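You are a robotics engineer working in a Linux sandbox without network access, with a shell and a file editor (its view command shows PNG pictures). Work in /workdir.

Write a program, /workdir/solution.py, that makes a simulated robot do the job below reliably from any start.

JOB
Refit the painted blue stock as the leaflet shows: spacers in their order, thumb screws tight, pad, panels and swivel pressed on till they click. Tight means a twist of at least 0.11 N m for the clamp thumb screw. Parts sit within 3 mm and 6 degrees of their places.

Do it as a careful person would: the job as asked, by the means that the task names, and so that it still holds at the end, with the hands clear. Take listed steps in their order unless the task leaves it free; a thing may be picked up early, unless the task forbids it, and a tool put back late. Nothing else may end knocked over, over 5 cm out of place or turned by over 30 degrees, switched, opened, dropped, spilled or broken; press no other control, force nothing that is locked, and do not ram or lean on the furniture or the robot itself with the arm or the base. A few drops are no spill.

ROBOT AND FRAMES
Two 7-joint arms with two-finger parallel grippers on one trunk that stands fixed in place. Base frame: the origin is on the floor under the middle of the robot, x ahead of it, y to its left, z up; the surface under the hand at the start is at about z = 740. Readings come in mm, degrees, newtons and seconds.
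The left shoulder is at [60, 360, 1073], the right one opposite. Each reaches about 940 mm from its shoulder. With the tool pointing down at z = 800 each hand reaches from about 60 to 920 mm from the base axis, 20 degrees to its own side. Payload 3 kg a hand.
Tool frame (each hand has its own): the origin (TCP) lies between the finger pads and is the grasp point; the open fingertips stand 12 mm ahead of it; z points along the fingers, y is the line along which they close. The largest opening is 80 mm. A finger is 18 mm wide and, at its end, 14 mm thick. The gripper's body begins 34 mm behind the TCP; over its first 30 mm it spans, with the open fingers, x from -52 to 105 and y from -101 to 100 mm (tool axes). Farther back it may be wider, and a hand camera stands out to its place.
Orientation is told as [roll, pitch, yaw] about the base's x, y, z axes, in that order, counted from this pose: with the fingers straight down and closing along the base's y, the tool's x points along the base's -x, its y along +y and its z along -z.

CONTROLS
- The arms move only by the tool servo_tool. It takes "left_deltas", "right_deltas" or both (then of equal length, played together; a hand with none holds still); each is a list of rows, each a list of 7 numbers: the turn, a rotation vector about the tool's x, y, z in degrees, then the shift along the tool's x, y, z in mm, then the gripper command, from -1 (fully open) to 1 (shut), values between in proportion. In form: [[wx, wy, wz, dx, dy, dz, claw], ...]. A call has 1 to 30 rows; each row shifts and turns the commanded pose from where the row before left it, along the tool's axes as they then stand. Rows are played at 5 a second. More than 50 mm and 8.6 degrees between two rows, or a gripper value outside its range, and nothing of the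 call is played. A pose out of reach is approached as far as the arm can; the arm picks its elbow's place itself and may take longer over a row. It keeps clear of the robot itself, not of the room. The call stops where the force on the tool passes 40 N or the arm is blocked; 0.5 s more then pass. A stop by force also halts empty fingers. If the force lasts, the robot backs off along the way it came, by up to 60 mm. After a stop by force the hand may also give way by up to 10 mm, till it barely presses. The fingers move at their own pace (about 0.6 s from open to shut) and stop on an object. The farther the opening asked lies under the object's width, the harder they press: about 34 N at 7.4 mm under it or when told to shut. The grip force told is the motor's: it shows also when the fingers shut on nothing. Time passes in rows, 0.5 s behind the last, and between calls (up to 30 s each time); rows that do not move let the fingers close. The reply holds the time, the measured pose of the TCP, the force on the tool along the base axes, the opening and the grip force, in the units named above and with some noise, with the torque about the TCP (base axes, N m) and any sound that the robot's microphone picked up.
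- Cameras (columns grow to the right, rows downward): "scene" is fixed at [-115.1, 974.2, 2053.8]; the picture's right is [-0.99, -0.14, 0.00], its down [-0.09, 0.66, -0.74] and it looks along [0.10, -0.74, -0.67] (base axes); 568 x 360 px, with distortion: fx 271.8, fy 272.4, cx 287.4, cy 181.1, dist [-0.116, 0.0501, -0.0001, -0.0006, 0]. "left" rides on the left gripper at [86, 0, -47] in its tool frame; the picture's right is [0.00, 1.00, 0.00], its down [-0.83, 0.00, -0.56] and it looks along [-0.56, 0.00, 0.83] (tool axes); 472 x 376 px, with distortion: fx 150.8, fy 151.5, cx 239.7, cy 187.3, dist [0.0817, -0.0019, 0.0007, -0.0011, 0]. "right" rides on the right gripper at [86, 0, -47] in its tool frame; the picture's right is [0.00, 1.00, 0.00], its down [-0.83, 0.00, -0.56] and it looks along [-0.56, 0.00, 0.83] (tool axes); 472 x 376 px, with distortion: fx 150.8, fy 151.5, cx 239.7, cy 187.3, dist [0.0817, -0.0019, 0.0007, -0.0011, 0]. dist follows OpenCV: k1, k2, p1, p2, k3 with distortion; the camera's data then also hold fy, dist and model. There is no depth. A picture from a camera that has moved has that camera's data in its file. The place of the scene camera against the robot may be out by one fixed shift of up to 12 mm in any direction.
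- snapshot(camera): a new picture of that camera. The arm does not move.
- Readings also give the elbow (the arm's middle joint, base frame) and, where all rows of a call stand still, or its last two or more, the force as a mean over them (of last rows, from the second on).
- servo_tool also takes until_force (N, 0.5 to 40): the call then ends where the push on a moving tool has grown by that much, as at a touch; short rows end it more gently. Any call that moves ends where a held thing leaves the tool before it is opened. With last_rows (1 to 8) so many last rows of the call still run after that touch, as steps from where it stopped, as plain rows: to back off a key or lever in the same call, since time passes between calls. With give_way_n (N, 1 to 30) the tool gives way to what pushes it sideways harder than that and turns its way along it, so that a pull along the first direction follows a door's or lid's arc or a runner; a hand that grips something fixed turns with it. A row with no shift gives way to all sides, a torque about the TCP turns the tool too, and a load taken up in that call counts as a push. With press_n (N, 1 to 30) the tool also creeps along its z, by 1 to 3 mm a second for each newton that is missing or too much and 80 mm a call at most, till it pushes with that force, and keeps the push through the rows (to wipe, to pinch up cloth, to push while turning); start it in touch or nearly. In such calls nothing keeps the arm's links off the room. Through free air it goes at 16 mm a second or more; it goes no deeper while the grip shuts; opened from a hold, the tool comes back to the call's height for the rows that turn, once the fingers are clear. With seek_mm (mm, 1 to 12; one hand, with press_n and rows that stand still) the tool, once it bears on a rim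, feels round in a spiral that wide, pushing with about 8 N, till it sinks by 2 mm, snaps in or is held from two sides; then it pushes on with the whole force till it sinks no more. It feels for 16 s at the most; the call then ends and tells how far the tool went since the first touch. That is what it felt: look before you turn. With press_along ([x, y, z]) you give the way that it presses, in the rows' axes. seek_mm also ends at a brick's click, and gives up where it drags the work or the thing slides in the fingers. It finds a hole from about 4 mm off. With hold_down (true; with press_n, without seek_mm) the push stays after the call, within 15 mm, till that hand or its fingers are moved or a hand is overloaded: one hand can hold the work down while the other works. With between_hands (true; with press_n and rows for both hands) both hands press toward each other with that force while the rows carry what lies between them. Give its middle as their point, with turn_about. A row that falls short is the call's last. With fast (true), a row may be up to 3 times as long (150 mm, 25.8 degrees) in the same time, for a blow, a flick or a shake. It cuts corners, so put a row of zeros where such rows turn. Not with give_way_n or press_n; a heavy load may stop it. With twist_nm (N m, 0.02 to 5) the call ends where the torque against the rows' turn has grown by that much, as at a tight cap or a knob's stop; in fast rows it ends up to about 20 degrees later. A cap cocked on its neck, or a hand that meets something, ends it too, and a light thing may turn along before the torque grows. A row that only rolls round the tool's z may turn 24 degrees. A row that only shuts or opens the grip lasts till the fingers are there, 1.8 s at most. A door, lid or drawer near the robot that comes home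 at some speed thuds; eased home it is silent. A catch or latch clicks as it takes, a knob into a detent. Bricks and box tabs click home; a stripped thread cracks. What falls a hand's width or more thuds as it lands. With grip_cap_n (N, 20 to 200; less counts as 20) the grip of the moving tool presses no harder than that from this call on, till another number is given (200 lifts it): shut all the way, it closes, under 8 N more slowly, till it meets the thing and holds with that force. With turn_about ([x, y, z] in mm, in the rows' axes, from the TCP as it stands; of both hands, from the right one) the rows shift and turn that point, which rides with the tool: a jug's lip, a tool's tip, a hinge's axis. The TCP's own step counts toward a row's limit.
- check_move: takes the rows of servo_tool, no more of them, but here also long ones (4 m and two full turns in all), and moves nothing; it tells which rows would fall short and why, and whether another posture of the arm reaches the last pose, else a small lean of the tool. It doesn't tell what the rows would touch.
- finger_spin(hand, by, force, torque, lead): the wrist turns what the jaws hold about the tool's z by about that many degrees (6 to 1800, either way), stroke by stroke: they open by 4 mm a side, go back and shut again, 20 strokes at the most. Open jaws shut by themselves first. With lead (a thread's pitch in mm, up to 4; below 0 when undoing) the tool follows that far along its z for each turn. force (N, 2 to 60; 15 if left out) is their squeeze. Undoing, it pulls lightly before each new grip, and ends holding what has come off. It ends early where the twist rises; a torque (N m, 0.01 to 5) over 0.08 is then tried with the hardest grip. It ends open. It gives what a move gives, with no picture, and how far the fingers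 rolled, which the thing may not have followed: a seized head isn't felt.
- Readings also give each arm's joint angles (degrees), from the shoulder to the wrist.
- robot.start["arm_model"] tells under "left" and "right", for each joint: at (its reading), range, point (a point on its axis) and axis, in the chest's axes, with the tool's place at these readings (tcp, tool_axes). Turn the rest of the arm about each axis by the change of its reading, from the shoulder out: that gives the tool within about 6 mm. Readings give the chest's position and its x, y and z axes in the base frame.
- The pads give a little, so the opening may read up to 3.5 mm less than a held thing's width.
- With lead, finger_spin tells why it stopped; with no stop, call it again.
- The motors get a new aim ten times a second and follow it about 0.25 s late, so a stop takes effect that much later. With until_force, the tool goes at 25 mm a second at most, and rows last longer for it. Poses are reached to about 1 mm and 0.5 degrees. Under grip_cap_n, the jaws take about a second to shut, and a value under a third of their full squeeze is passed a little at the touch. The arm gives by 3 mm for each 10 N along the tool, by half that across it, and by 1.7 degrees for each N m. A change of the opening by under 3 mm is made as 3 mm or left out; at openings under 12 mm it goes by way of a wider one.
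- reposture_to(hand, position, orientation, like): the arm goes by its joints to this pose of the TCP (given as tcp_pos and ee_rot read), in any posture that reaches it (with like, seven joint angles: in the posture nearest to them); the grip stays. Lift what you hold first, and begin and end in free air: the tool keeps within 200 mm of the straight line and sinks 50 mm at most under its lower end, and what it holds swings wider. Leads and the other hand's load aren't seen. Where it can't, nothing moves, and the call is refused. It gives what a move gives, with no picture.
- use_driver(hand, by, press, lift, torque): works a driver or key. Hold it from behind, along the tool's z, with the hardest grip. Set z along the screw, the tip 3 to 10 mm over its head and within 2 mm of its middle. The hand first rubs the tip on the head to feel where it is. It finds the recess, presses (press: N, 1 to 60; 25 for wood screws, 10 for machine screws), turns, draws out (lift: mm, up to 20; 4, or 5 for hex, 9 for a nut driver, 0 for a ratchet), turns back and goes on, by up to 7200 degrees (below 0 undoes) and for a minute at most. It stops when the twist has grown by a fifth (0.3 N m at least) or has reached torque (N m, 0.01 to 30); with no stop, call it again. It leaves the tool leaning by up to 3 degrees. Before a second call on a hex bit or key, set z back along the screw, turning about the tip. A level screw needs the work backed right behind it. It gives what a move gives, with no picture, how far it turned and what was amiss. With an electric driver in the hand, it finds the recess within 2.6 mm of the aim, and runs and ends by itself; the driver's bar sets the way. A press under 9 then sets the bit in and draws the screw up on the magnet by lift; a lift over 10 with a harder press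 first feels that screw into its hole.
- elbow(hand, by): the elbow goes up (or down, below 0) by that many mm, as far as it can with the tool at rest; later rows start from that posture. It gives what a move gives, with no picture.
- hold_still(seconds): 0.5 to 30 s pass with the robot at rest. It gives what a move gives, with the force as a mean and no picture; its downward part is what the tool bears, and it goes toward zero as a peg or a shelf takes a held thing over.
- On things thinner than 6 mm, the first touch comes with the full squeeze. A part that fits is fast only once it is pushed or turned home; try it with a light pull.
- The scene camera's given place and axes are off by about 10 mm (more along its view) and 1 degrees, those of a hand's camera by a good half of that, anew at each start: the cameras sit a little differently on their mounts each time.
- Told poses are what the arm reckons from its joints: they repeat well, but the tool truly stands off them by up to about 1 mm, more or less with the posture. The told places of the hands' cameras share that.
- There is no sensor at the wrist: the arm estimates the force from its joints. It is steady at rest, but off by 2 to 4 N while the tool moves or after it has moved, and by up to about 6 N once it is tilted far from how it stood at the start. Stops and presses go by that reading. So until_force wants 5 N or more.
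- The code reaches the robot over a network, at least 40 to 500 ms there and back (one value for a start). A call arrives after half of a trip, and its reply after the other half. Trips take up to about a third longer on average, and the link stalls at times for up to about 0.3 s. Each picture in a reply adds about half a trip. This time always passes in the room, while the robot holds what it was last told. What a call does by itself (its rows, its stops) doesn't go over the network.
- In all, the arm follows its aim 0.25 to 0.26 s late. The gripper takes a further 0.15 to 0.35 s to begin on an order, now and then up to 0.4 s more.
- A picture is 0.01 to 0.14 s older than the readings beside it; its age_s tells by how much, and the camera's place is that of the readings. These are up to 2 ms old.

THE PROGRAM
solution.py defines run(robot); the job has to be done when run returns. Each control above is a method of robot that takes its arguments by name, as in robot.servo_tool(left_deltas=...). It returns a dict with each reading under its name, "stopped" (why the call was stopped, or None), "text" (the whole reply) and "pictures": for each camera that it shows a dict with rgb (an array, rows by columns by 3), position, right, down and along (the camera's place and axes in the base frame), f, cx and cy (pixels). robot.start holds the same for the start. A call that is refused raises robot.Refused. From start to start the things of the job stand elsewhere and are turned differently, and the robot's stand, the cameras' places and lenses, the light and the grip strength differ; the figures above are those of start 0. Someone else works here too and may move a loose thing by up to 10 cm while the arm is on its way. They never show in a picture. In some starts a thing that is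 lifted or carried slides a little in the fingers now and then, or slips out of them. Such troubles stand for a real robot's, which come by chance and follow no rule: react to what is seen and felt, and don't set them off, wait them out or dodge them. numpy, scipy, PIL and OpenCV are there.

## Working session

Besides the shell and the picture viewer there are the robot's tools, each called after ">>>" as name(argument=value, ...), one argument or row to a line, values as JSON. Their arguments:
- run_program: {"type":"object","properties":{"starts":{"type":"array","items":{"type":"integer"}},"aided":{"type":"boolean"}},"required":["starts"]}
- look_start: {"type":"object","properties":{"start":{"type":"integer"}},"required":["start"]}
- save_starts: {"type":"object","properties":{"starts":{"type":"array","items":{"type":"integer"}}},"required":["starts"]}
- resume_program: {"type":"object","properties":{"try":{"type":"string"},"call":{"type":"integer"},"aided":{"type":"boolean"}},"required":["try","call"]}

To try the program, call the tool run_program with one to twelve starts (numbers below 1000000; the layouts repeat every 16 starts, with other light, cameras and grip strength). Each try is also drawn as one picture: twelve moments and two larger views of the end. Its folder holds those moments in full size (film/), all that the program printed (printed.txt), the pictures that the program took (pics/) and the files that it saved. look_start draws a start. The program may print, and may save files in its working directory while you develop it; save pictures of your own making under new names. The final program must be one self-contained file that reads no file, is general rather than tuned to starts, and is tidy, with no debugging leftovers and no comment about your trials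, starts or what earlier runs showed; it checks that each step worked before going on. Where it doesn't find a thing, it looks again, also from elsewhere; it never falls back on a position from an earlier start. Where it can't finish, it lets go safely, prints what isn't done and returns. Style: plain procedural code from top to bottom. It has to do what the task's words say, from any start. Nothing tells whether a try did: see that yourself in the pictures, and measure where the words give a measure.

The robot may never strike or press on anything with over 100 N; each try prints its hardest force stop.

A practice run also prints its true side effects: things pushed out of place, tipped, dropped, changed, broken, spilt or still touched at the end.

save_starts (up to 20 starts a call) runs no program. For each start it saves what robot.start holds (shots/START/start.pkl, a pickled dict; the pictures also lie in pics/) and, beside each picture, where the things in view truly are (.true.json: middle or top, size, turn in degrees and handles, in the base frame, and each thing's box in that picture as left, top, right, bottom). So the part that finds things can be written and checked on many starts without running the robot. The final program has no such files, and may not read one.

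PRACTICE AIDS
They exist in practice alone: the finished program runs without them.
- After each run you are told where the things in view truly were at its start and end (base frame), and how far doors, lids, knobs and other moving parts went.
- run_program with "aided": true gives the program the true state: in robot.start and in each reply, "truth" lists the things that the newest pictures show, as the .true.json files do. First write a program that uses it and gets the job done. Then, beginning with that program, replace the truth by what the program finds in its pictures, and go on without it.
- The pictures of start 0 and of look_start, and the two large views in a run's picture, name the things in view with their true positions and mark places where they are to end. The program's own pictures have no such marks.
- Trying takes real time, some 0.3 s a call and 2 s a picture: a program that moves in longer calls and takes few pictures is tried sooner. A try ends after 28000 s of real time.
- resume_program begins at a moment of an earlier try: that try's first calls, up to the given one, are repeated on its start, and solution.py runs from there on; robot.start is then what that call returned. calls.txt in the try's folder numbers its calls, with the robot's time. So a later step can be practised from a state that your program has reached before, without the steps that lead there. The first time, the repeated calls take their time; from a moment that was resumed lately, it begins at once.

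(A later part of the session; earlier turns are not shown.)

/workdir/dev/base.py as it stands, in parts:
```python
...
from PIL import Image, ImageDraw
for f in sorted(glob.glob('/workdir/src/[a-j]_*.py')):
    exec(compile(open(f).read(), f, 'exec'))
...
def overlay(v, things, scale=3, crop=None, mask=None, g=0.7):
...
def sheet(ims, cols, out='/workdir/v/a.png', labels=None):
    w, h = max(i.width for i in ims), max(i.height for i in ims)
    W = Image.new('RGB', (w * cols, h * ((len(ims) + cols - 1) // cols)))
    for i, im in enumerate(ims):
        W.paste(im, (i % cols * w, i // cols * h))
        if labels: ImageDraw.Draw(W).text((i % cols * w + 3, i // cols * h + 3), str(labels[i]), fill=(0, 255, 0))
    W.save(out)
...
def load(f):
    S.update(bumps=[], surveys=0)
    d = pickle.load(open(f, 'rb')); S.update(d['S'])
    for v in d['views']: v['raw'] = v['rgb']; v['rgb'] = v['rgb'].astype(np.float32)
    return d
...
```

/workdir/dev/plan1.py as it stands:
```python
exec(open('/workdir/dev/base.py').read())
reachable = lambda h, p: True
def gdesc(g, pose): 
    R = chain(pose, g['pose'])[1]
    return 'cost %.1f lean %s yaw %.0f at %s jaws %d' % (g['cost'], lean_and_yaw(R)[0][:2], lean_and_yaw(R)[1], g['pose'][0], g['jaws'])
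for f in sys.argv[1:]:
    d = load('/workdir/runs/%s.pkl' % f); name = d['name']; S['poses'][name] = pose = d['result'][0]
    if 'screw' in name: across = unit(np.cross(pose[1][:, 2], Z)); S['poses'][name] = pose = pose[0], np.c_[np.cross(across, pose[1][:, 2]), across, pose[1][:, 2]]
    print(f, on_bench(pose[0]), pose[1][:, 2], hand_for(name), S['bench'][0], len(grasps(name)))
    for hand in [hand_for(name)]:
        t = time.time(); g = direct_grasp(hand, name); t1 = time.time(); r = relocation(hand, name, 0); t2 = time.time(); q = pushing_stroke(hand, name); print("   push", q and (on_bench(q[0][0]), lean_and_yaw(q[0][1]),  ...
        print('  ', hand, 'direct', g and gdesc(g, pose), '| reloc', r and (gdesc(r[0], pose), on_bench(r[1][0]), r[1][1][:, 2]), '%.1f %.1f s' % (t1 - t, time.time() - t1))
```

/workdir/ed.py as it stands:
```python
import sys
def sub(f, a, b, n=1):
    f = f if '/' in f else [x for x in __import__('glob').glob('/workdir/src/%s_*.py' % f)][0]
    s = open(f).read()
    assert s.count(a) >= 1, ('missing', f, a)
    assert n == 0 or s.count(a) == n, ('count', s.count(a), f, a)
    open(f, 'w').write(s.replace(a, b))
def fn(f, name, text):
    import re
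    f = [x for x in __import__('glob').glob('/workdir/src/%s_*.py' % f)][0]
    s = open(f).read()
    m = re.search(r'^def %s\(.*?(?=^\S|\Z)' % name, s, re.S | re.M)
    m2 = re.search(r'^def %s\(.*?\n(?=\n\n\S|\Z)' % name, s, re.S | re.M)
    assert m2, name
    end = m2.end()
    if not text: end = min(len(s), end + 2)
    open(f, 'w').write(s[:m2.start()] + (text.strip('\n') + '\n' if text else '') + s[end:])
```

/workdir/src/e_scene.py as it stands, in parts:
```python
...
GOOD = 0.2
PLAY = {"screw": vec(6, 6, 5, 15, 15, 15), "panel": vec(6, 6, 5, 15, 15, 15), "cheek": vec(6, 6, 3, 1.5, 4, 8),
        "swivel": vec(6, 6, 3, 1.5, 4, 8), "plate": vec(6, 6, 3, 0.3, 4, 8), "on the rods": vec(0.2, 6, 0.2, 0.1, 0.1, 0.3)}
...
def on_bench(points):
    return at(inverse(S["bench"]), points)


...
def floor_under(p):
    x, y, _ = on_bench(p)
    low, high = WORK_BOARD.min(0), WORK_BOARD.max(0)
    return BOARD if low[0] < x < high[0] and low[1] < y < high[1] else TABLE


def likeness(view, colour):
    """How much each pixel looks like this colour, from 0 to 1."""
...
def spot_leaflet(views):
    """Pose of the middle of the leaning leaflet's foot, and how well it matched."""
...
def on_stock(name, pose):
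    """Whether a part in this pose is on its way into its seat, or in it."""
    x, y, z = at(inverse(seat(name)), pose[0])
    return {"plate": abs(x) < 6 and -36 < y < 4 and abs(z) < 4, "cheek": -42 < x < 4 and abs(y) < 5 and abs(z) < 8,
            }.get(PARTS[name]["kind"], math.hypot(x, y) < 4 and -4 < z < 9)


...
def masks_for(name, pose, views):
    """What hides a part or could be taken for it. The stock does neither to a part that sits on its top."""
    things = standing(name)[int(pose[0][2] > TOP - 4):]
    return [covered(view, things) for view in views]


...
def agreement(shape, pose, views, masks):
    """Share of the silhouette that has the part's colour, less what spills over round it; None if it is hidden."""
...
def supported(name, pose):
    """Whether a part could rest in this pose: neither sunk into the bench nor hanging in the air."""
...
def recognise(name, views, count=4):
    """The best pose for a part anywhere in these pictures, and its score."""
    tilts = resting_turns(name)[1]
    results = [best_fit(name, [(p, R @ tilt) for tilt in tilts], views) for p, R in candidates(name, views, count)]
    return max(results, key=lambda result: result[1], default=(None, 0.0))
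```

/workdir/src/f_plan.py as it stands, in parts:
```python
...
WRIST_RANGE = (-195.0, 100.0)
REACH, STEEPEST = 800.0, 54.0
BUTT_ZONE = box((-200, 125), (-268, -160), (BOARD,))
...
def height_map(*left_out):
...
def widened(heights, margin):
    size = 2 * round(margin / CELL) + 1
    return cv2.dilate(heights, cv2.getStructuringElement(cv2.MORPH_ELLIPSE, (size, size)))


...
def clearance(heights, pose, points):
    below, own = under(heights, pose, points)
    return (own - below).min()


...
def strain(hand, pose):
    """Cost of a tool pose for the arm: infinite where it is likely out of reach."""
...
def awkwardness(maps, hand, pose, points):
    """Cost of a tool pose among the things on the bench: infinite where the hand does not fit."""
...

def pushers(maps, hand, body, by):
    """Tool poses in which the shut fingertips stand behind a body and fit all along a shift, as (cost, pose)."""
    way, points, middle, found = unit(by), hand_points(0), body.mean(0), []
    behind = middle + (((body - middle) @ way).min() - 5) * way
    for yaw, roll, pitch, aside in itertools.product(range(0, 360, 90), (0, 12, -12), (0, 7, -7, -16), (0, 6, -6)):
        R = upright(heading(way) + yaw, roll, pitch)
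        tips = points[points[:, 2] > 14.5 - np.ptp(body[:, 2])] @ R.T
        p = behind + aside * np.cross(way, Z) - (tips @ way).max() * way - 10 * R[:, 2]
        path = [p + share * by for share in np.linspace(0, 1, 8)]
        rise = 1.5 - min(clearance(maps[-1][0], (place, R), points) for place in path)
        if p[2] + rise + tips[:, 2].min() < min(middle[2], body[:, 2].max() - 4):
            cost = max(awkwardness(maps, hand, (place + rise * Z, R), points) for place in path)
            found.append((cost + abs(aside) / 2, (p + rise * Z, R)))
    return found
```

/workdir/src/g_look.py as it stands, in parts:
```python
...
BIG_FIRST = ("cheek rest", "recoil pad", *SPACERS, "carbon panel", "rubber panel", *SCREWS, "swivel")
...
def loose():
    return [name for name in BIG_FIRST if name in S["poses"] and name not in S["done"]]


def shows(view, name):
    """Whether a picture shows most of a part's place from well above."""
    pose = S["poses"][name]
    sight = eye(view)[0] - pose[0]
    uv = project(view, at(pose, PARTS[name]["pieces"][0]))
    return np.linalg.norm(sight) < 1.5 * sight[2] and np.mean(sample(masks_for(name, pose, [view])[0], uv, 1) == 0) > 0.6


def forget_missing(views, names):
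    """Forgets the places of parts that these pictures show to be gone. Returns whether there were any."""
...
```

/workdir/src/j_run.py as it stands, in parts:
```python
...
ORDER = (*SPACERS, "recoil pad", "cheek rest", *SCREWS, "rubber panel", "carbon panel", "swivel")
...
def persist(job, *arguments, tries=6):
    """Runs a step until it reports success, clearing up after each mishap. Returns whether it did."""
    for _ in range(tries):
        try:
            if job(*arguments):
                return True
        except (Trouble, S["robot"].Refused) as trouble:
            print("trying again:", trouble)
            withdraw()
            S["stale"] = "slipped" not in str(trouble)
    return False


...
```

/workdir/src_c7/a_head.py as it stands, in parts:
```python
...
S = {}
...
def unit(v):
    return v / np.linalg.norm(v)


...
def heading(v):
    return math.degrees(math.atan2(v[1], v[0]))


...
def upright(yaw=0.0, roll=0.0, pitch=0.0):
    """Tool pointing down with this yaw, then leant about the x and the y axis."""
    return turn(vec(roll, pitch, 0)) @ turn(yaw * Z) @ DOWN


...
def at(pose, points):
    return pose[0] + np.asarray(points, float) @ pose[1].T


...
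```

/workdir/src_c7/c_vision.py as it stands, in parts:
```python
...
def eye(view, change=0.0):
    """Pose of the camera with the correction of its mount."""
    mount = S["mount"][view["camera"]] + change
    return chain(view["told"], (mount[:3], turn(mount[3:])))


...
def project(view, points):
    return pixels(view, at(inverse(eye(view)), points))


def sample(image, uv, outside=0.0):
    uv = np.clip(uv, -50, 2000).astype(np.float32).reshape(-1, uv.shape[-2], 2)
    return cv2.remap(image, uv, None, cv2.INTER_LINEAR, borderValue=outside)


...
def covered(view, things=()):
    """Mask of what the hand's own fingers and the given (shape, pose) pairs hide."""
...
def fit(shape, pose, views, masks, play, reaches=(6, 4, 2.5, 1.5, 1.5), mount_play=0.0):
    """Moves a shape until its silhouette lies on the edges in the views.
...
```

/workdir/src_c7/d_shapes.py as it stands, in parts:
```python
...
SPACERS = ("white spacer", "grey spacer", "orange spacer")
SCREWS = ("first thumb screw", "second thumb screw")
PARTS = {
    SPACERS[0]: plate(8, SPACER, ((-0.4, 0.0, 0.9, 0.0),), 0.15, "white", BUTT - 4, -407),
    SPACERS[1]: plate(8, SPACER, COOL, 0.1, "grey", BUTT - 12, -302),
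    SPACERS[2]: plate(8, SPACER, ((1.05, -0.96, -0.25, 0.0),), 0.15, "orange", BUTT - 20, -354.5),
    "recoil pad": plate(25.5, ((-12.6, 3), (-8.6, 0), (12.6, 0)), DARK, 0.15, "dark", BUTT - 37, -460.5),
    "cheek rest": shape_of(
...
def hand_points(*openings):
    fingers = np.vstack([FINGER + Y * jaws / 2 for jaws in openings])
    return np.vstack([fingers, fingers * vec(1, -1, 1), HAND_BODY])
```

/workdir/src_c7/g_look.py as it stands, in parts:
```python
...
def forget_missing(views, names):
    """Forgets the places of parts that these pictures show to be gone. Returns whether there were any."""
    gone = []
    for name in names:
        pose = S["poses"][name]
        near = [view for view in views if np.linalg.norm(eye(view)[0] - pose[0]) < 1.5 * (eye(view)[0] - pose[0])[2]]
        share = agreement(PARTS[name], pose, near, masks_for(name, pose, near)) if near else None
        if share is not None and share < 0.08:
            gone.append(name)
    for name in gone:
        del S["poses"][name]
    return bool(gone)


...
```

>>> run_program(
  starts=[8,9,10,11,12,13,14,15],
  aided=true,
)

```text
start 8: the program crashed; ended at 88 s after 83 calls; force stops 0; side effects: none; picture: runs/049_start8/film.png
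truly, at the start (base frame, mm): white butt spacer middle [535.0, -214.0, 771.0], turned 0.0 degrees; grey butt spacer middle [535.0, -109.0, 771.0], turned 0.0 degrees; orange butt spacer middle [535.0, -162.0, 771.0], turned 0.0 degrees; blue cheek rest middle [367.0, -49.0, 771.0], turned 85.0 degrees; black recoil pad middle [535.0, -268.0, 771.0], turned 0.0 degrees; clamp thumb screw middle [371.0, 358.0, 765.0], turned -6.0 degrees; clamp thumb screw middle [336.0, 214.0, 765.0], turned -55.0 degrees; carbon side panel middle [537.0, 502.0, 764.0], turned -140.0 degrees; rubber grip panel middle [321.0, 278.0, 756.0], turned 91.0 degrees; push button swivel middle [369.0, 395.0, 784.0], turned 0.0 degrees; blue butt stock middle [526.0, 192.0, 785.0], turned -90.0 degrees; beige work board middle [480.0, 120.0, 764.0], turned -90.0 degrees; stock leaflet middle [805.0, 179.0, 873.0], turned -101.0 degrees
truly, at the end (base frame, mm): white butt spacer middle [535.0, -214.0, 771.0], turned 0.0 degrees; grey butt spacer middle [535.0, -109.0, 771.0], turned 0.0 degrees; orange butt spacer middle [535.0, -162.0, 771.0], turned 0.0 degrees; blue cheek rest middle [367.0, -49.0, 771.0], turned 85.0 degrees; black recoil pad middle [535.0, -268.0, 771.0], turned 0.0 degrees; clamp thumb screw middle [371.0, 358.0, 765.0], turned -6.0 degrees; clamp thumb screw middle [336.0, 214.0, 765.0], turned -55.0 degrees; carbon side panel middle [537.0, 502.0, 764.0], turned -140.0 degrees; rubber grip panel middle [321.0, 278.0, 756.0], turned 91.0 degrees; push button swivel middle [369.0, 395.0, 784.0], turned 0.0 degrees; brass rod guide middle [615.0, 645.0, 767.0], turned -90.0 degrees; wooden rod handle middle [760.0, 595.0, 811.0], turned -90.0 degrees; patch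 tin middle [615.0, 740.0, 767.0], turned -90.0 degrees; beige work board middle [480.0, 120.0, 764.0], turned -90.0 degrees; yellow spout cap middle [710.0, 665.0, 772.0], turned -90.0 degrees; blue butt stock middle [526.0, 192.0, 785.0], turned -90.0 degrees
Traceback (most recent call last):
  File "solution.py", line 1860, in run
    _run(Counting(robot))
    ~~~~^^^^^^^^^^^^^^^^^
  File "solution.py", line 1745, in run
    persist(secure_screws, tries=3)
    ~~~~~~~^^^^^^^^^^^^^^^^^^^^^^^^
  File "solution.py", line 1729, in persist
    if job(*arguments):
       ~~~^^^^^^^^^^^^
  File "solution.py", line 1706, in secure_screws
    survey()
    ~~~~~~^^
  File "solution.py", line 1791, in f
    r = orig(*a, **k)
  File "solution.py", line 1185, in survey
    forget_missing(views, loose())
    ~~~~~~~~~~~~~~^^^^^^^^^^^^^^^^
  File "solution.py", line 1791, in f
    r = orig(*a, **k)
  File "solution.py", line 1167, in forget_missing
    gone += [name] * (share is not None and share < 0.08)
            ~~~~~~~^~~~~~~~~~~~~~~~~~~~~~~~~~~~~~~~~~~~~~
TypeError: can't multiply sequence by non-int of type 'numpy.bool'

start 9: the program crashed; ended at 100 s after 88 calls; force stops 0; side effects: none; picture: runs/049_start9/film.png
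truly, at the start (base frame, mm): white butt spacer middle [685.0, -364.0, 771.0], turned 0.0 degrees; grey butt spacer middle [685.0, -259.0, 771.0], turned 0.0 degrees; orange butt spacer middle [685.0, -312.0, 771.0], turned 0.0 degrees; blue cheek rest middle [503.0, -279.0, 771.0], turned -100.0 degrees; black recoil pad middle [685.0, -418.0, 771.0], turned 0.0 degrees; clamp thumb screw middle [647.0, 413.0, 753.0], turned -7.0 degrees; clamp thumb screw middle [470.0, 35.0, 754.0], turned 132.0 degrees; carbon side panel middle [780.0, 280.0, 755.0], turned 31.0 degrees; rubber grip panel middle [482.0, 393.0, 757.0], turned -21.0 degrees; push button swivel middle [519.0, 245.0, 784.0], turned 0.0 degrees; blue butt stock middle [676.0, 42.0, 785.0], turned -90.0 degrees; beige work board middle [630.0, -30.0, 764.0], turned -90.0 degrees
truly, at the end (base frame, mm): white butt spacer middle [685.0, -364.0, 771.0], turned 0.0 degrees; grey butt spacer middle [685.0, -259.0, 771.0], turned 0.0 degrees; orange butt spacer middle [685.0, -312.0, 771.0], turned 0.0 degrees; blue cheek rest middle [503.0, -279.0, 771.0], turned -100.0 degrees; black recoil pad middle [685.0, -418.0, 771.0], turned 0.0 degrees; clamp thumb screw middle [647.0, 413.0, 753.0], turned -7.0 degrees; carbon side panel middle [780.0, 280.0, 755.0], turned 31.0 degrees; rubber grip panel middle [482.0, 393.0, 757.0], turned -21.0 degrees; push button swivel middle [519.0, 245.0, 784.0], turned 0.0 degrees; beige work board middle [630.0, -30.0, 764.0], turned -90.0 degrees; brass rod guide middle [765.0, 495.0, 767.0], turned -90.0 degrees; patch tin middle [765.0, 590.0, 767.0], turned -90.0 degrees; blue butt stock middle [676.0, 42.0, 785.0], turned -90.0 degrees
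Traceback (most recent call last):
  File "solution.py", line 1860, in run
    _run(Counting(robot))
    ~~~~^^^^^^^^^^^^^^^^^
  File "solution.py", line 1745, in run
    persist(secure_screws, tries=3)
    ~~~~~~~^^^^^^^^^^^^^^^^^^^^^^^^
  File "solution.py", line 1729, in persist
    if job(*arguments):
       ~~~^^^^^^^^^^^^
  File "solution.py", line 1706, in secure_screws
    survey()
    ~~~~~~^^
  File "solution.py", line 1791, in f
    r = orig(*a, **k)
  File "solution.py", line 1185, in survey
    forget_missing(views, loose())
    ~~~~~~~~~~~~~~^^^^^^^^^^^^^^^^
  File "solution.py", line 1791, in f
    r = orig(*a, **k)
  File "solution.py", line 1167, in forget_missing
    gone += [name] * (share is not None and share < 0.08)
            ~~~~~~~^~~~~~~~~~~~~~~~~~~~~~~~~~~~~~~~~~~~~~
TypeError: can't multiply sequence by non-int of type 'numpy.bool'

start 10: the program crashed; ended at 88 s after 88 calls; force stops 0; side effects: none; picture: runs/049_start10/film.png
truly, at the start (base frame, mm): white butt spacer middle [685.0, -264.0, 771.0], turned 0.0 degrees; grey butt spacer middle [685.0, -159.0, 771.0], turned 0.0 degrees; orange butt spacer middle [685.0, -212.0, 771.0], turned 0.0 degrees; blue cheek rest middle [505.0, -42.0, 771.0], turned 41.0 degrees; black recoil pad middle [685.0, -318.0, 771.0], turned 0.0 degrees; clamp thumb screw middle [477.0, 475.0, 765.0], turned -105.0 degrees; clamp thumb screw middle [579.0, 106.0, 765.0], turned 53.0 degrees; carbon side panel middle [789.0, 401.0, 755.0], turned -163.0 degrees; rubber grip panel middle [554.0, 252.0, 762.0], turned 21.0 degrees; push button swivel middle [519.0, 345.0, 784.0], turned 0.0 degrees; blue butt stock middle [676.0, 142.0, 785.0], turned -90.0 degrees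; beige work board middle [630.0, 70.0, 764.0], turned -90.0 degrees
truly, at the end (base frame, mm): white butt spacer middle [685.0, -264.0, 771.0], turned 0.0 degrees; grey butt spacer middle [685.0, -159.0, 771.0], turned 0.0 degrees; orange butt spacer middle [685.0, -212.0, 771.0], turned 0.0 degrees; blue cheek rest middle [505.0, -42.0, 771.0], turned 41.0 degrees; black recoil pad middle [685.0, -318.0, 771.0], turned 0.0 degrees; clamp thumb screw middle [477.0, 475.0, 765.0], turned -105.0 degrees; carbon side panel middle [789.0, 401.0, 755.0], turned -163.0 degrees; rubber grip panel middle [554.0, 252.0, 762.0], turned 21.0 degrees; push button swivel middle [519.0, 345.0, 784.0], turned 0.0 degrees; beige work board middle [630.0, 70.0, 764.0], turned -90.0 degrees; brass rod guide middle [765.0, 595.0, 767.0], turned -90.0 degrees; blue butt stock middle [676.0, 142.0, 785.0], turned -90.0 degrees; stock leaflet middle [933.0, -2.0, 873.0], turned -93.0 degrees; patch tin middle [765.0, 690.0, 767.0], turned -90.0 degrees
Traceback (most recent call last):
  File "solution.py", line 1860, in run
    _run(Counting(robot))
    ~~~~^^^^^^^^^^^^^^^^^
  File "solution.py", line 1745, in run
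    persist(secure_screws, tries=3)
    ~~~~~~~^^^^^^^^^^^^^^^^^^^^^^^^
  File "solution.py", line 1729, in persist
    if job(*arguments):
       ~~~^^^^^^^^^^^^
  File "solution.py", line 1706, in secure_screws
    survey()
    ~~~~~~^^
  File "solution.py", line 1791, in f
    r = orig(*a, **k)
  File "solution.py", line 1185, in survey
    forget_missing(views, loose())
    ~~~~~~~~~~~~~~^^^^^^^^^^^^^^^^
  File "solution.py", line 1791, in f
    r = orig(*a, **k)
  File "solution.py", line 1167, in forget_missing
    gone += [name] * (share is not None and share < 0.08)
            ~~~~~~~^~~~~~~~~~~~~~~~~~~~~~~~~~~~~~~~~~~~~~
TypeError: can't multiply sequence by non-int of type 'numpy.bool'

start 11: the program crashed; ended at 89 s after 87 calls; force stops 0; side effects: none; picture: runs/049_start11/film.png
truly, at the start (base frame, mm): white butt spacer middle [585.0, -364.0, 771.0], turned 0.0 degrees; grey butt spacer middle [585.0, -259.0, 771.0], turned 0.0 degrees; orange butt spacer middle [585.0, -312.0, 771.0], turned 0.0 degrees; blue cheek rest middle [432.0, -436.0, 771.0], turned 103.0 degrees; black recoil pad middle [585.0, -418.0, 771.0], turned 0.0 degrees; clamp thumb screw middle [526.0, 247.0, 765.0], turned 147.0 degrees; clamp thumb screw middle [481.0, 343.0, 761.0], turned 156.0 degrees; carbon side panel middle [415.0, 144.0, 760.0], turned -77.0 degrees; rubber grip panel middle [662.0, 319.0, 763.0], turned -47.0 degrees; push button swivel middle [419.0, 245.0, 784.0], turned 0.0 degrees; blue butt stock middle [576.0, 43.0, 785.0], turned -90.0 degrees; beige work board middle [530.0, -30.0, 764.0], turned -90.0 degrees; brass rod guide middle [665.0, 495.0, 767.0], turned -90.0 degrees
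truly, at the end (base frame, mm): white butt spacer middle [585.0, -364.0, 771.0], turned 0.0 degrees; grey butt spacer middle [585.0, -259.0, 771.0], turned 0.0 degrees; orange butt spacer middle [585.0, -312.0, 771.0], turned 0.0 degrees; blue cheek rest middle [432.0, -436.0, 771.0], turned 103.0 degrees; black recoil pad middle [585.0, -418.0, 771.0], turned 0.0 degrees; clamp thumb screw middle [526.0, 247.0, 765.0], turned 147.0 degrees; clamp thumb screw middle [481.0, 343.0, 761.0], turned 156.0 degrees; carbon side panel middle [415.0, 144.0, 760.0], turned -77.0 degrees; rubber grip panel middle [662.0, 319.0, 763.0], turned -47.0 degrees; push button swivel middle [419.0, 245.0, 784.0], turned 0.0 degrees; patch tin middle [665.0, 590.0, 767.0], turned -90.0 degrees; beige work board middle [530.0, -30.0, 764.0], turned -90.0 degrees; yellow spout cap middle [760.0, 515.0, 772.0], turned -90.0 degrees; red spout cap middle [760.0, 595.0, 772.0], turned -90.0 degrees; wooden rod handle middle [810.0, 445.0, 811.0], turned -90.0 degrees; blue butt stock middle [576.0, 43.0, 785.0], turned -90.0 degrees
Traceback (most recent call last):
  File "solution.py", line 1860, in run
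    _run(Counting(robot))
    ~~~~^^^^^^^^^^^^^^^^^
  File "solution.py", line 1745, in run
    persist(secure_screws, tries=3)
    ~~~~~~~^^^^^^^^^^^^^^^^^^^^^^^^
  File "solution.py", line 1729, in persist
    if job(*arguments):
       ~~~^^^^^^^^^^^^
  File "solution.py", line 1706, in secure_screws
    survey()
    ~~~~~~^^
  File "solution.py", line 1791, in f
    r = orig(*a, **k)
  File "solution.py", line 1185, in survey
    forget_missing(views, loose())
    ~~~~~~~~~~~~~~^^^^^^^^^^^^^^^^
  File "solution.py", line 1791, in f
    r = orig(*a, **k)
  File "solution.py", line 1167, in forget_missing
    gone += [name] * (share is not None and share < 0.08)
            ~~~~~~~^~~~~~~~~~~~~~~~~~~~~~~~~~~~~~~~~~~~~~
TypeError: can't multiply sequence by non-int of type 'numpy.bool'

start 12: the program crashed; ended at 93 s after 88 calls; force stops 0; side effects: none; picture: runs/049_start12/film.png
truly, at the start (base frame, mm): white butt spacer middle [635.0, -264.0, 771.0], turned 0.0 degrees; grey butt spacer middle [635.0, -159.0, 771.0], turned 0.0 degrees; orange butt spacer middle [635.0, -212.0, 771.0], turned 0.0 degrees; blue cheek rest middle [470.0, -28.0, 771.0], turned 66.0 degrees; black recoil pad middle [635.0, -318.0, 771.0], turned 0.0 degrees; clamp thumb screw middle [535.0, 351.0, 766.0], turned -147.0 degrees; clamp thumb screw middle [508.0, 258.0, 766.0], turned -112.0 degrees; carbon side panel middle [743.0, 431.0, 755.0], turned 129.0 degrees; rubber grip panel middle [632.0, 403.0, 762.0], turned 132.0 degrees; push button swivel middle [469.0, 345.0, 784.0], turned 0.0 degrees; blue butt stock middle [626.0, 143.0, 785.0], turned -90.0 degrees; beige work board middle [580.0, 70.0, 764.0], turned -90.0 degrees; stock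 leaflet middle [911.0, 48.0, 873.0], turned -93.0 degrees
truly, at the end (base frame, mm): white butt spacer middle [635.0, -264.0, 771.0], turned 0.0 degrees; grey butt spacer middle [635.0, -159.0, 771.0], turned 0.0 degrees; orange butt spacer middle [635.0, -212.0, 771.0], turned 0.0 degrees; blue cheek rest middle [470.0, -28.0, 771.0], turned 66.0 degrees; black recoil pad middle [635.0, -318.0, 771.0], turned 0.0 degrees; clamp thumb screw middle [535.0, 351.0, 766.0], turned -147.0 degrees; clamp thumb screw middle [508.0, 258.0, 766.0], turned -112.0 degrees; carbon side panel middle [743.0, 431.0, 755.0], turned 129.0 degrees; rubber grip panel middle [632.0, 403.0, 762.0], turned 132.0 degrees; push button swivel middle [469.0, 345.0, 784.0], turned 0.0 degrees; brass rod guide middle [715.0, 595.0, 767.0], turned -90.0 degrees; beige work board middle [580.0, 70.0, 764.0], turned -90.0 degrees; patch tin middle [715.0, 690.0, 767.0], turned -90.0 degrees; blue butt stock middle [626.0, 143.0, 785.0], turned -90.0 degrees; yellow spout cap middle [810.0, 615.0, 772.0], turned -90.0 degrees; wooden rod handle middle [860.0, 545.0, 811.0], turned -90.0 degrees
Traceback (most recent call last):
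  File "solution.py", line 1860, in run
    _run(Counting(robot))
    ~~~~^^^^^^^^^^^^^^^^^
  File "solution.py", line 1745, in run
    persist(secure_screws, tries=3)
    ~~~~~~~^^^^^^^^^^^^^^^^^^^^^^^^
  File "solution.py", line 1729, in persist
    if job(*arguments):
       ~~~^^^^^^^^^^^^
  File "solution.py", line 1706, in secure_screws
    survey()
    ~~~~~~^^
  File "solution.py", line 1791, in f
    r = orig(*a, **k)
  File "solution.py", line 1185, in survey
    forget_missing(views, loose())
    ~~~~~~~~~~~~~~^^^^^^^^^^^^^^^^
  File "solution.py", line 1791, in f
    r = orig(*a, **k)
  File "solution.py", line 1167, in forget_missing
    gone += [name] * (share is not None and share < 0.08)
            ~~~~~~~^~~~~~~~~~~~~~~~~~~~~~~~~~~~~~~~~~~~~~
TypeError: can't multiply sequence by non-int of type 'numpy.bool'

start 13: the program crashed; ended at 89 s after 88 calls; force stops 0; side effects: none; picture: runs/049_start13/film.png
truly, at the start (base frame, mm): white butt spacer middle [635.0, -264.0, 771.0], turned 0.0 degrees; grey butt spacer middle [635.0, -159.0, 771.0], turned 0.0 degrees; orange butt spacer middle [635.0, -212.0, 771.0], turned 0.0 degrees; blue cheek rest middle [469.0, -338.0, 771.0], turned 114.0 degrees; black recoil pad middle [635.0, -318.0, 771.0], turned 0.0 degrees; clamp thumb screw middle [616.0, 449.0, 765.0], turned -62.0 degrees; clamp thumb screw middle [517.0, 158.0, 765.0], turned 10.0 degrees; carbon side panel middle [729.0, 435.0, 756.0], turned -177.0 degrees; rubber grip panel middle [482.0, 258.0, 762.0], turned 125.0 degrees; push button swivel middle [469.0, 345.0, 784.0], turned 0.0 degrees; blue butt stock middle [626.0, 143.0, 785.0], turned -90.0 degrees; beige work board middle [580.0,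 70.0, 764.0], turned -90.0 degrees; stock leaflet middle [918.0, 30.0, 873.0], turned -88.0 degrees
truly, at the end (base frame, mm): white butt spacer middle [635.0, -264.0, 771.0], turned 0.0 degrees; grey butt spacer middle [635.0, -159.0, 771.0], turned 0.0 degrees; orange butt spacer middle [635.0, -212.0, 771.0], turned 0.0 degrees; blue cheek rest middle [469.0, -338.0, 771.0], turned 114.0 degrees; black recoil pad middle [635.0, -318.0, 771.0], turned 0.0 degrees; clamp thumb screw middle [616.0, 449.0, 765.0], turned -62.0 degrees; clamp thumb screw middle [517.0, 158.0, 765.0], turned 10.0 degrees; carbon side panel middle [729.0, 435.0, 756.0], turned -177.0 degrees; rubber grip panel middle [482.0, 258.0, 762.0], turned 125.0 degrees; push button swivel middle [469.0, 345.0, 784.0], turned 0.0 degrees; brass rod guide middle [715.0, 595.0, 767.0], turned -90.0 degrees; beige work board middle [580.0, 70.0, 764.0], turned -90.0 degrees; patch tin middle [715.0, 690.0, 767.0], turned -90.0 degrees; blue butt stock middle [626.0, 143.0, 785.0], turned -90.0 degrees; yellow spout cap middle [810.0, 615.0, 772.0], turned -90.0 degrees; wooden rod handle middle [860.0, 545.0, 811.0], turned -90.0 degrees
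Traceback (most recent call last):
  File "solution.py", line 1860, in run
    _run(Counting(robot))
    ~~~~^^^^^^^^^^^^^^^^^
  File "solution.py", line 1745, in run
    persist(secure_screws, tries=3)
    ~~~~~~~^^^^^^^^^^^^^^^^^^^^^^^^
  File "solution.py", line 1729, in persist
    if job(*arguments):
       ~~~^^^^^^^^^^^^
  File "solution.py", line 1706, in secure_screws
    survey()
    ~~~~~~^^
  File "solution.py", line 1791, in f
    r = orig(*a, **k)
  File "solution.py", line 1185, in survey
    forget_missing(views, loose())
    ~~~~~~~~~~~~~~^^^^^^^^^^^^^^^^
  File "solution.py", line 1791, in f
    r = orig(*a, **k)
  File "solution.py", line 1167, in forget_missing
    gone += [name] * (share is not None and share < 0.08)
            ~~~~~~~^~~~~~~~~~~~~~~~~~~~~~~~~~~~~~~~~~~~~~
TypeError: can't multiply sequence by non-int of type 'numpy.bool'

start 14: the program crashed; ended at 90 s after 88 calls; force stops 0; side effects: none; picture: runs/049_start14/film.png
truly, at the start (base frame, mm): white butt spacer middle [585.0, -364.0, 771.0], turned 0.0 degrees; grey butt spacer middle [585.0, -259.0, 771.0], turned 0.0 degrees; orange butt spacer middle [585.0, -312.0, 771.0], turned 0.0 degrees; blue cheek rest middle [419.0, 22.0, 771.0], turned 163.0 degrees; black recoil pad middle [585.0, -418.0, 771.0], turned 0.0 degrees; clamp thumb screw middle [531.0, 268.0, 765.0], turned 119.0 degrees; clamp thumb screw middle [690.0, 341.0, 765.0], turned -45.0 degrees; carbon side panel middle [630.0, 320.0, 764.0], turned -90.0 degrees; rubber grip panel middle [496.0, 356.0, 762.0], turned 88.0 degrees; push button swivel middle [419.0, 245.0, 784.0], turned 0.0 degrees; blue butt stock middle [576.0, 43.0, 785.0], turned -90.0 degrees; beige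 work board middle [530.0, -30.0, 764.0], turned -90.0 degrees; stock leaflet middle [842.0, -49.0, 873.0], turned -89.0 degrees
truly, at the end (base frame, mm): white butt spacer middle [585.0, -364.0, 771.0], turned 0.0 degrees; grey butt spacer middle [585.0, -259.0, 771.0], turned 0.0 degrees; orange butt spacer middle [585.0, -312.0, 771.0], turned 0.0 degrees; blue cheek rest middle [419.0, 22.0, 771.0], turned 163.0 degrees; black recoil pad middle [585.0, -418.0, 771.0], turned 0.0 degrees; clamp thumb screw middle [531.0, 268.0, 765.0], turned 119.0 degrees; clamp thumb screw middle [690.0, 341.0, 765.0], turned -45.0 degrees; carbon side panel middle [630.0, 320.0, 764.0], turned -90.0 degrees; rubber grip panel middle [496.0, 356.0, 762.0], turned 88.0 degrees; push button swivel middle [419.0, 245.0, 784.0], turned 0.0 degrees; patch tin middle [665.0, 590.0, 767.0], turned -90.0 degrees; beige work board middle [530.0, -30.0, 764.0], turned -90.0 degrees; yellow spout cap middle [760.0, 515.0, 772.0], turned -90.0 degrees; wooden rod handle middle [810.0, 445.0, 811.0], turned -90.0 degrees; blue butt stock middle [576.0, 43.0, 785.0], turned -90.0 degrees
Traceback (most recent call last):
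  File "solution.py", line 1860, in run
    _run(Counting(robot))
    ~~~~^^^^^^^^^^^^^^^^^
  File "solution.py", line 1745, in run
    persist(secure_screws, tries=3)
    ~~~~~~~^^^^^^^^^^^^^^^^^^^^^^^^
  File "solution.py", line 1729, in persist
    if job(*arguments):
       ~~~^^^^^^^^^^^^
  File "solution.py", line 1706, in secure_screws
    survey()
    ~~~~~~^^
  File "solution.py", line 1791, in f
    r = orig(*a, **k)
  File "solution.py", line 1185, in survey
    forget_missing(views, loose())
    ~~~~~~~~~~~~~~^^^^^^^^^^^^^^^^
  File "solution.py", line 1791, in f
    r = orig(*a, **k)
  File "solution.py", line 1167, in forget_missing
    gone += [name] * (share is not None and share < 0.08)
            ~~~~~~~^~~~~~~~~~~~~~~~~~~~~~~~~~~~~~~~~~~~~~
TypeError: can't multiply sequence by non-int of type 'numpy.bool'

start 15: the program crashed; ended at 93 s after 89 calls; force stops 0; side effects: none; picture: runs/049_start15/film.png
truly, at the start (base frame, mm): white butt spacer middle [635.0, -314.0, 771.0], turned 0.0 degrees; grey butt spacer middle [635.0, -209.0, 771.0], turned 0.0 degrees; orange butt spacer middle [635.0, -262.0, 771.0], turned 0.0 degrees; blue cheek rest middle [480.0, 9.0, 771.0], turned 118.0 degrees; black recoil pad middle [635.0, -368.0, 771.0], turned 0.0 degrees; clamp thumb screw middle [592.0, 300.0, 766.0], turned -168.0 degrees; clamp thumb screw middle [504.0, 348.0, 766.0], turned -15.0 degrees; carbon side panel middle [746.0, 376.0, 755.0], turned 41.0 degrees; rubber grip panel middle [484.0, 162.0, 762.0], turned 160.0 degrees; blue butt stock middle [626.0, 92.0, 785.0], turned -90.0 degrees; beige work board middle [580.0, 20.0, 764.0], turned -90.0 degrees; stock leaflet middle [908.0, 17.0, 873.0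], turned -84.0 degrees; wooden rod handle middle [860.0, 495.0, 811.0], turned -90.0 degrees
truly, at the end (base frame, mm): white butt spacer middle [635.0, -314.0, 771.0], turned 0.0 degrees; grey butt spacer middle [635.0, -209.0, 771.0], turned 0.0 degrees; orange butt spacer middle [635.0, -262.0, 771.0], turned 0.0 degrees; blue cheek rest middle [480.0, 9.0, 771.0], turned 118.0 degrees; black recoil pad middle [635.0, -368.0, 771.0], turned 0.0 degrees; clamp thumb screw middle [592.0, 300.0, 766.0], turned -168.0 degrees; clamp thumb screw middle [504.0, 348.0, 766.0], turned -15.0 degrees; carbon side panel middle [746.0, 376.0, 755.0], turned 41.0 degrees; rubber grip panel middle [484.0, 162.0, 762.0], turned 160.0 degrees; push button swivel middle [469.0, 295.0, 784.0], turned 0.0 degrees; patch tin middle [715.0, 640.0, 767.0], turned -90.0 degrees; beige work board middle [580.0, 20.0, 764.0], turned -90.0 degrees; blue butt stock middle [626.0, 92.0, 785.0], turned -90.0 degrees; yellow spout cap middle [810.0, 565.0, 772.0], turned -90.0 degrees; wooden rod handle middle [860.0, 495.0, 811.0], turned -90.0 degrees
Traceback (most recent call last):
  File "solution.py", line 1860, in run
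    _run(Counting(robot))
    ~~~~^^^^^^^^^^^^^^^^^
  File "solution.py", line 1745, in run
    persist(secure_screws, tries=3)
    ~~~~~~~^^^^^^^^^^^^^^^^^^^^^^^^
  File "solution.py", line 1729, in persist
    if job(*arguments):
       ~~~^^^^^^^^^^^^
  File "solution.py", line 1706, in secure_screws
    survey()
    ~~~~~~^^
  File "solution.py", line 1791, in f
    r = orig(*a, **k)
  File "solution.py", line 1185, in survey
    forget_missing(views, loose())
    ~~~~~~~~~~~~~~^^^^^^^^^^^^^^^^
  File "solution.py", line 1791, in f
    r = orig(*a, **k)
  File "solution.py", line 1167, in forget_missing
    gone += [name] * (share is not None and share < 0.08)
            ~~~~~~~^~~~~~~~~~~~~~~~~~~~~~~~~~~~~~~~~~~~~~
TypeError: can't multiply sequence by non-int of type 'numpy.bool'
```

```bash
cd /workdir && cat > /tmp/e.py <<'E'
import sys; sys.path.insert(0,'/workdir')
from ed import *
sub('g', '''            gone += [name] * (share is not None and share < 0.08)
''', '''            if share is not None and share < 0.08:
                gone.append(name)
''')
sub('f', 'REACH, STEEPEST = 800.0', 'REACH, STEEPEST = 808.0')
fn('f', 'pushers', '''
def pushers(maps, hand, body, by):
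    """Tool poses in which the shut fingertips stand behind a body and fit all along a shift, as (cost, pose)."""
    way, points, middle, found = unit(by), hand_points(0), body.mean(0), []
    behind = middle + (((body - middle) @ way).min() - 5) * way
    turns = itertools.product(range(0, 360, 90), (0, 14, -14), (0, 12, -12), (0, 7, 11, -7, -16))
    for (yaw, skew, roll, pitch), aside in itertools.product(turns, (0, 6, -6)):
        R = upright(heading(way) + yaw + skew, roll, pitch)
        tips = points[points[:, 2] > 14.5 - np.ptp(body[:, 2])] @ R.T
        p = behind + aside * np.cross(way, Z) - (tips @ way).max() * way - 10 * R[:, 2]
        p[2] = min(middle[2], body[:, 2].max() - 4) - tips[:, 2].min()
        path = [p + share * by for share in np.linspace(0, 1, 8)]
        if strain(hand, (p, R)) < math.inf and all(clearance(maps[-1][0], (place, R), points) > 1.5 for place in path):
            drop = min(clearance(maps[-1][0], (place, R), points) for place in path) - 1.5
            cost = max(awkwardness(maps, hand, (place - drop * Z, R), points) for place in path)
            found.append((cost + abs(aside) / 2 + abs(skew) / 3, (p - drop * Z, R)))
    return found
''')
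sub('j', '''except (Trouble, S["robot"].Refused) as trouble:''', '''except Exception as trouble:''')
E
python3 /tmp/e.py; python3 dev/plan1.py 048_start3/fit139; cat > dev/smoke.py <<'E'
exec(open('/workdir/dev/base.py').read())
reachable=lambda h,p: True
for f in sys.argv[1:]:
    d=load('/workdir/runs/%s.pkl'%f); views=d['views']
    t=time.time()
    print(f,'missing',forget_missing(views,loose()), [n for n in ORDER if n not in S['poses']])
    S['leaflet']=spot_leaflet(views)[0]
    for name in BIG_FIRST:
        if name not in S['poses']:
            pose,score=recognise(name,views); print('  ',name,'%.2f'%score,pose and on_bench(pose[0]))
            if score>GOOD/2: S['poses'][name]=pose
    print('   again',forget_missing(views,loose()),[[shows(v,n) for v in views].count(True) for n in loose()], '%.0f s'%(time.time()-t))
E
ls runs/048_start9/survey* runs/048_start10/survey*; python3 dev/smoke.py 048_start9/survey021 048_start10/survey021
```

```text
048_start3/fit139 [129.13  57.27 747.23] [0.45 0.03 0.89] left [626.3   43.41   0.  ] 3796
   push (array([133.46, -18.72, 762.5 ]), (array([ 0.,  7., -0.]), 13.978233903850988), array([  0.04, 100.  ,   0.  ])) 2.6 s
   left direct None | reloc None 1.2 3.9 s
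runs/048_start10/survey021.pkl
runs/048_start10/survey031.pkl
runs/048_start10/survey060.pkl
runs/048_start10/survey070.pkl
runs/048_start10/survey080.pkl
runs/048_start9/survey021.pkl
runs/048_start9/survey043.pkl
runs/048_start9/survey053.pkl
runs/048_start9/survey063.pkl
048_start9/survey021 missing False ['cheek rest', 'first thumb screw', 'second thumb screw', 'rubber panel', 'carbon panel']
   cheek rest 0.43 [-198.16 -317.74  770.93]
   carbon panel 0.51 [103.26 237.22 749.89]
   rubber panel 0.61 [-195.41  349.21  753.09]
   first thumb screw 0.28 [-216.74  -17.4   750.62]
   second thumb screw 0.10 [-40.88 370.63 751.04]
   again False [2, 1, 1, 1, 1, 3, 1, 2, 2] 10 s
048_start10/survey021 missing False ['cheek rest', 'first thumb screw', 'second thumb screw', 'rubber panel', 'carbon panel']
   cheek rest 0.61 [-150.92 -203.78  771.65]
   carbon panel 0.55 [112.38 258.68 754.41]
   rubber panel 0.78 [-122.24  108.72  759.89]
   first thumb screw 0.39 [-103.09  -48.67  764.81]
   second thumb screw 0.38 [-193.51  343.1   766.51]
   again False [2, 1, 1, 2, 2, 3, 3, 2, 1, 2] 11 s
```

```bash
cd /workdir && cat > /tmp/t.py <<'E'
exec(open('/workdir/dev/base.py').read())
d=load('/workdir/runs/048_start9/survey021.pkl'); views=d['views']
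S['leaflet']=spot_leaflet(views)[0]
for name in BIG_FIRST:
    if name not in S['poses']:
        pose,score=recognise(name,views); S['poses'][name]=pose
name=SCREWS[1]; pose=S['poses'][name]
near = sorted(views, key=lambda view: np.linalg.norm(eye(view)[0] - pose[0]))[:3]
masks=masks_for(name,pose,near)
print(agreement(PARTS[name],pose,near,masks), supported(name,pose), fit(PARTS[name],pose,near,masks,PLAY['screw'],(2,1.5))[1], [on_bench(eye(v)[0]) for v in near])
ims=[]
for v in near:
    c=project(v,pose[0][None])[0]
    im=overlay(v,[(PARTS[name],pose)],scale=6); ims.append(im.crop((int(c[0]*6-200),int(c[1]*6-200),int(c[0]*6+200),int(c[1]*6+200))))
for v in near:
    c=project(v,pose[0][None])[0]
    im=Image.fromarray((likeness(v,'dark')*255).astype(np.uint8)).convert('RGB').resize((472*6,376*6)); ims.append(im.crop((int(c[0]*6-200),int(c[1]*6-200),int(c[0]*6+200),int(c[1]*6+200))))
sheet(ims,3)
E
python3 /tmp/t.py
```

```text
0.4272033 False 0.47722986953926744 [array([ 18.  , 326.8 , 993.11]), array([-129.99,  307.19,  992.87]), array([ 17.94, 127.1 , 991.81])]
```

View /workdir/v/a.png

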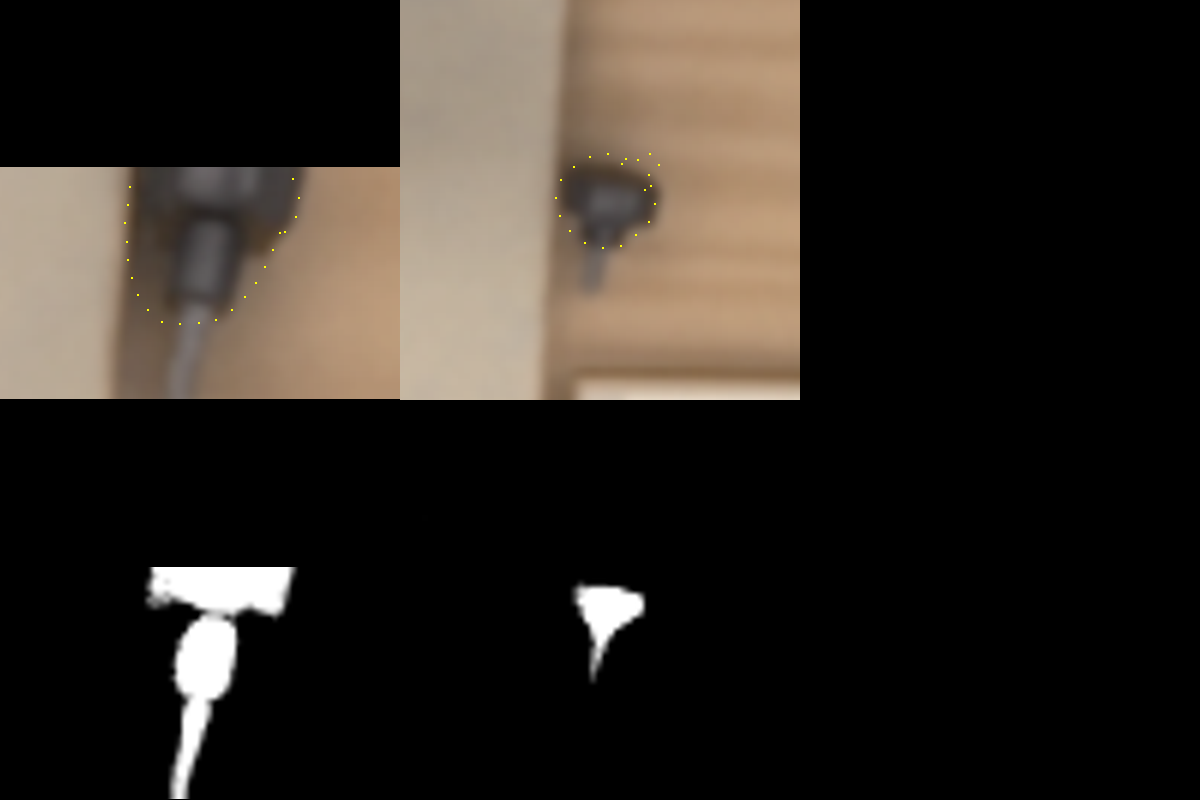

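```bash
cd /workdir && cat > /tmp/e.py <<'E'
import sys; sys.path.insert(0,'/workdir')
from ed import *
fn('e', 'supported', '''
def supported(name, pose, heights):
    """Whether a part could rest in this pose: neither sunk into the bench nor hanging in the air."""
    points = at(pose, PARTS[name]["points"])
    sunk = max(floor_under(p) - p[2] for p in points[np.argsort(points[:, 2])[:8]])
    return on_stock(name, pose) or (sunk < 6 and clearance(heights, pose, PARTS[name]["hull"]) < 5)
''')
fn('e', 'best_fit', '''
def best_fit(name, guesses, views):
    """Fits a part from each guess. Returns the best pose and its score."""
    def remoteness(view):
        return np.linalg.norm(eye(view)[0] - place) + 1000.0 * sample(covered(view), project(view, [place]), 1)[0, 0]

    def scored(guess, reaches):
        pose, support = fit(shape, guess, near, masks, play, reaches)
        return pose, support * (agreement(shape, pose, near, masks) or 0) * (1 if supported(name, pose, heights) else 0.5)

    shape, place, heights = PARTS[name], guesses[0][0], widened(height_map(name), 4)
    near = sorted(views, key=remoteness)[:3]
    masks = masks_for(name, guesses[0], near)
    play = PLAY["on the rods" if name in SPACERS and on_stock(name, guesses[0]) else shape["kind"]]
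    rough = sorted((scored(guess, (7, 5, 4, 2.5)) for guess in guesses), key=lambda result: -result[1])
    return max((scored(pose, (3, 2, 1.5)) for pose, _ in rough[:3]), key=lambda result: result[1])
''')
E
python3 /tmp/e.py; python3 dev/smoke.py 048_start9/survey021 048_start10/survey021 048_start8/survey020 048_start0/survey021 048_start3/survey021; ls runs/04[58]*/survey02*
```

```text
048_start9/survey021 missing False ['cheek rest', 'first thumb screw', 'second thumb screw', 'rubber panel', 'carbon panel']
   cheek rest 0.43 [-198.16 -317.74  770.93]
   carbon panel 0.52 [103.27 237.25 750.03]
   rubber panel 0.61 [-195.41  349.21  753.09]
   first thumb screw 0.29 [-42.89 372.44 751.46]
   second thumb screw 0.28 [-216.74  -17.4   750.62]
   again False [2, 1, 1, 1, 1, 3, 1, 1, 2, 2] 11 s
048_start10/survey021 missing False ['cheek rest', 'first thumb screw', 'second thumb screw', 'rubber panel', 'carbon panel']
   cheek rest 0.61 [-150.92 -203.78  771.65]
   carbon panel 0.55 [112.38 258.68 754.41]
   rubber panel 0.62 [-122.    108.99  761.58]
   first thumb screw 0.39 [-103.09  -48.67  764.81]
   second thumb screw 0.38 [-193.51  343.1   766.51]
   again False [2, 1, 1, 2, 2, 3, 3, 2, 1, 2] 12 s
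048_start8/survey020 missing False ['cheek rest', 'first thumb screw', 'second thumb screw', 'rubber panel', 'carbon panel']
   cheek rest 0.51 [-135.63 -244.71  770.1 ]
   carbon panel 0.57 [ 11.23 308.75 764.25]
   rubber panel 0.52 [-203.63   85.76  753.69]
   first thumb screw 0.55 [-167.6   166.44  766.7 ]
   second thumb screw 0.45 [-197.96   31.36  765.13]
   again False [2, 1, 1, 1, 1, 3, 3, 2, 2, 2] 13 s
048_start0/survey021 missing False ['cheek rest', 'first thumb screw', 'second thumb screw', 'rubber panel', 'carbon panel']
   cheek rest 0.79 [-150.83 -469.92  769.79]
   carbon panel 0.63 [ 69.07 277.1  762.33]
   rubber panel 0.71 [-92.07 254.31 760.01]
   first thumb screw 0.43 [-153.7    47.84  764.59]
   second thumb screw 0.24 [-116.78  349.16  765.16]
   again False [1, 1, 1, 2, 1, 3, 2, 2, 1, 2] 17 s
048_start3/survey021 missing False ['cheek rest', 'first thumb screw', 'second thumb screw', 'rubber panel', 'carbon panel']
   cheek rest 0.66 [-172.98 -425.33  771.44]
   carbon panel 0.34 [128.58  58.05 746.93]
   rubber panel 0.68 [-63.2  324.36 760.04]
   first thumb screw 0.65 [-161.89   10.35  764.25]
   second thumb screw 0.32 [128.78 143.   753.48]
   again False [1, 1, 1, 2, 1, 2, 2, 2, 2, 2] 13 s
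runs/045_start1/survey020.pkl
runs/045_start2/survey021.pkl
runs/045_start3/survey021.pkl
runs/045_start4/survey020.pkl
runs/045_start5/survey021.pkl
runs/045_start6/survey020.pkl
runs/048_start0/survey021.pkl
runs/048_start1/survey020.pkl
runs/048_start10/survey021.pkl
runs/048_start2/survey021.pkl
runs/048_start3/survey021.pkl
runs/048_start7/survey021.pkl
runs/048_start8/survey020.pkl
runs/048_start9/survey021.pkl
```

```bash
cd /workdir && cat > dev/reg.py <<'E'
exec(open('/workdir/dev/base.py').read())
KEY = {'cheek rest': 'cheek', SCREWS[0]: 'screw', SCREWS[1]: 'screw', 'carbon panel': 'carbon', 'rubber panel': 'rubber'}
def err(name,pose,truth):
    P = PARTS[name]['points']; c = at(pose, (P.min(0) + P.max(0)) / 2); T=[t for t in truth if KEY[name] in t['name']]
    if not T: return 99,99
    t=min(T,key=lambda t: np.linalg.norm(t['centre']-c))
    return np.linalg.norm(c-t['centre']), np.degrees(np.arccos(np.clip(pose[1][2,2],-1,1)))-t['tilt']
for f in sorted(glob.glob('/workdir/runs/%s_start*/fit*.pkl'%sys.argv[1])):
    d=load(f); name=d['name']
    if name not in KEY or name=='cheek rest' or on_stock(name,d['guesses'][0]): continue
    t=time.time(); pose,score=best_fit(name,d['guesses'],d['views'])
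    o=err(name,d['result'][0],d['truth']); n=err(name,pose,d['truth'])
    print('%s %s old %.2f %.1f %3.0f | new %.2f %.1f %3.0f %s'%(f[14:-4],name[:6],d['result'][1],*o,score,*n,'' if abs(score-d['result'][1])<0.04 else '*'))
E
python3 dev/reg.py '04[58]' > /tmp/reg.txt; grep -c . /tmp/reg.txt; grep '\*' /tmp/reg.txt; awk '{a+=$5; b+=$6; c+=$10; d+=$11} END {print a/NR,b/NR,c/NR,d/NR}' /tmp/reg.txt
```

```text
66
1.21515 0.151515 1.22727 0.227273
```

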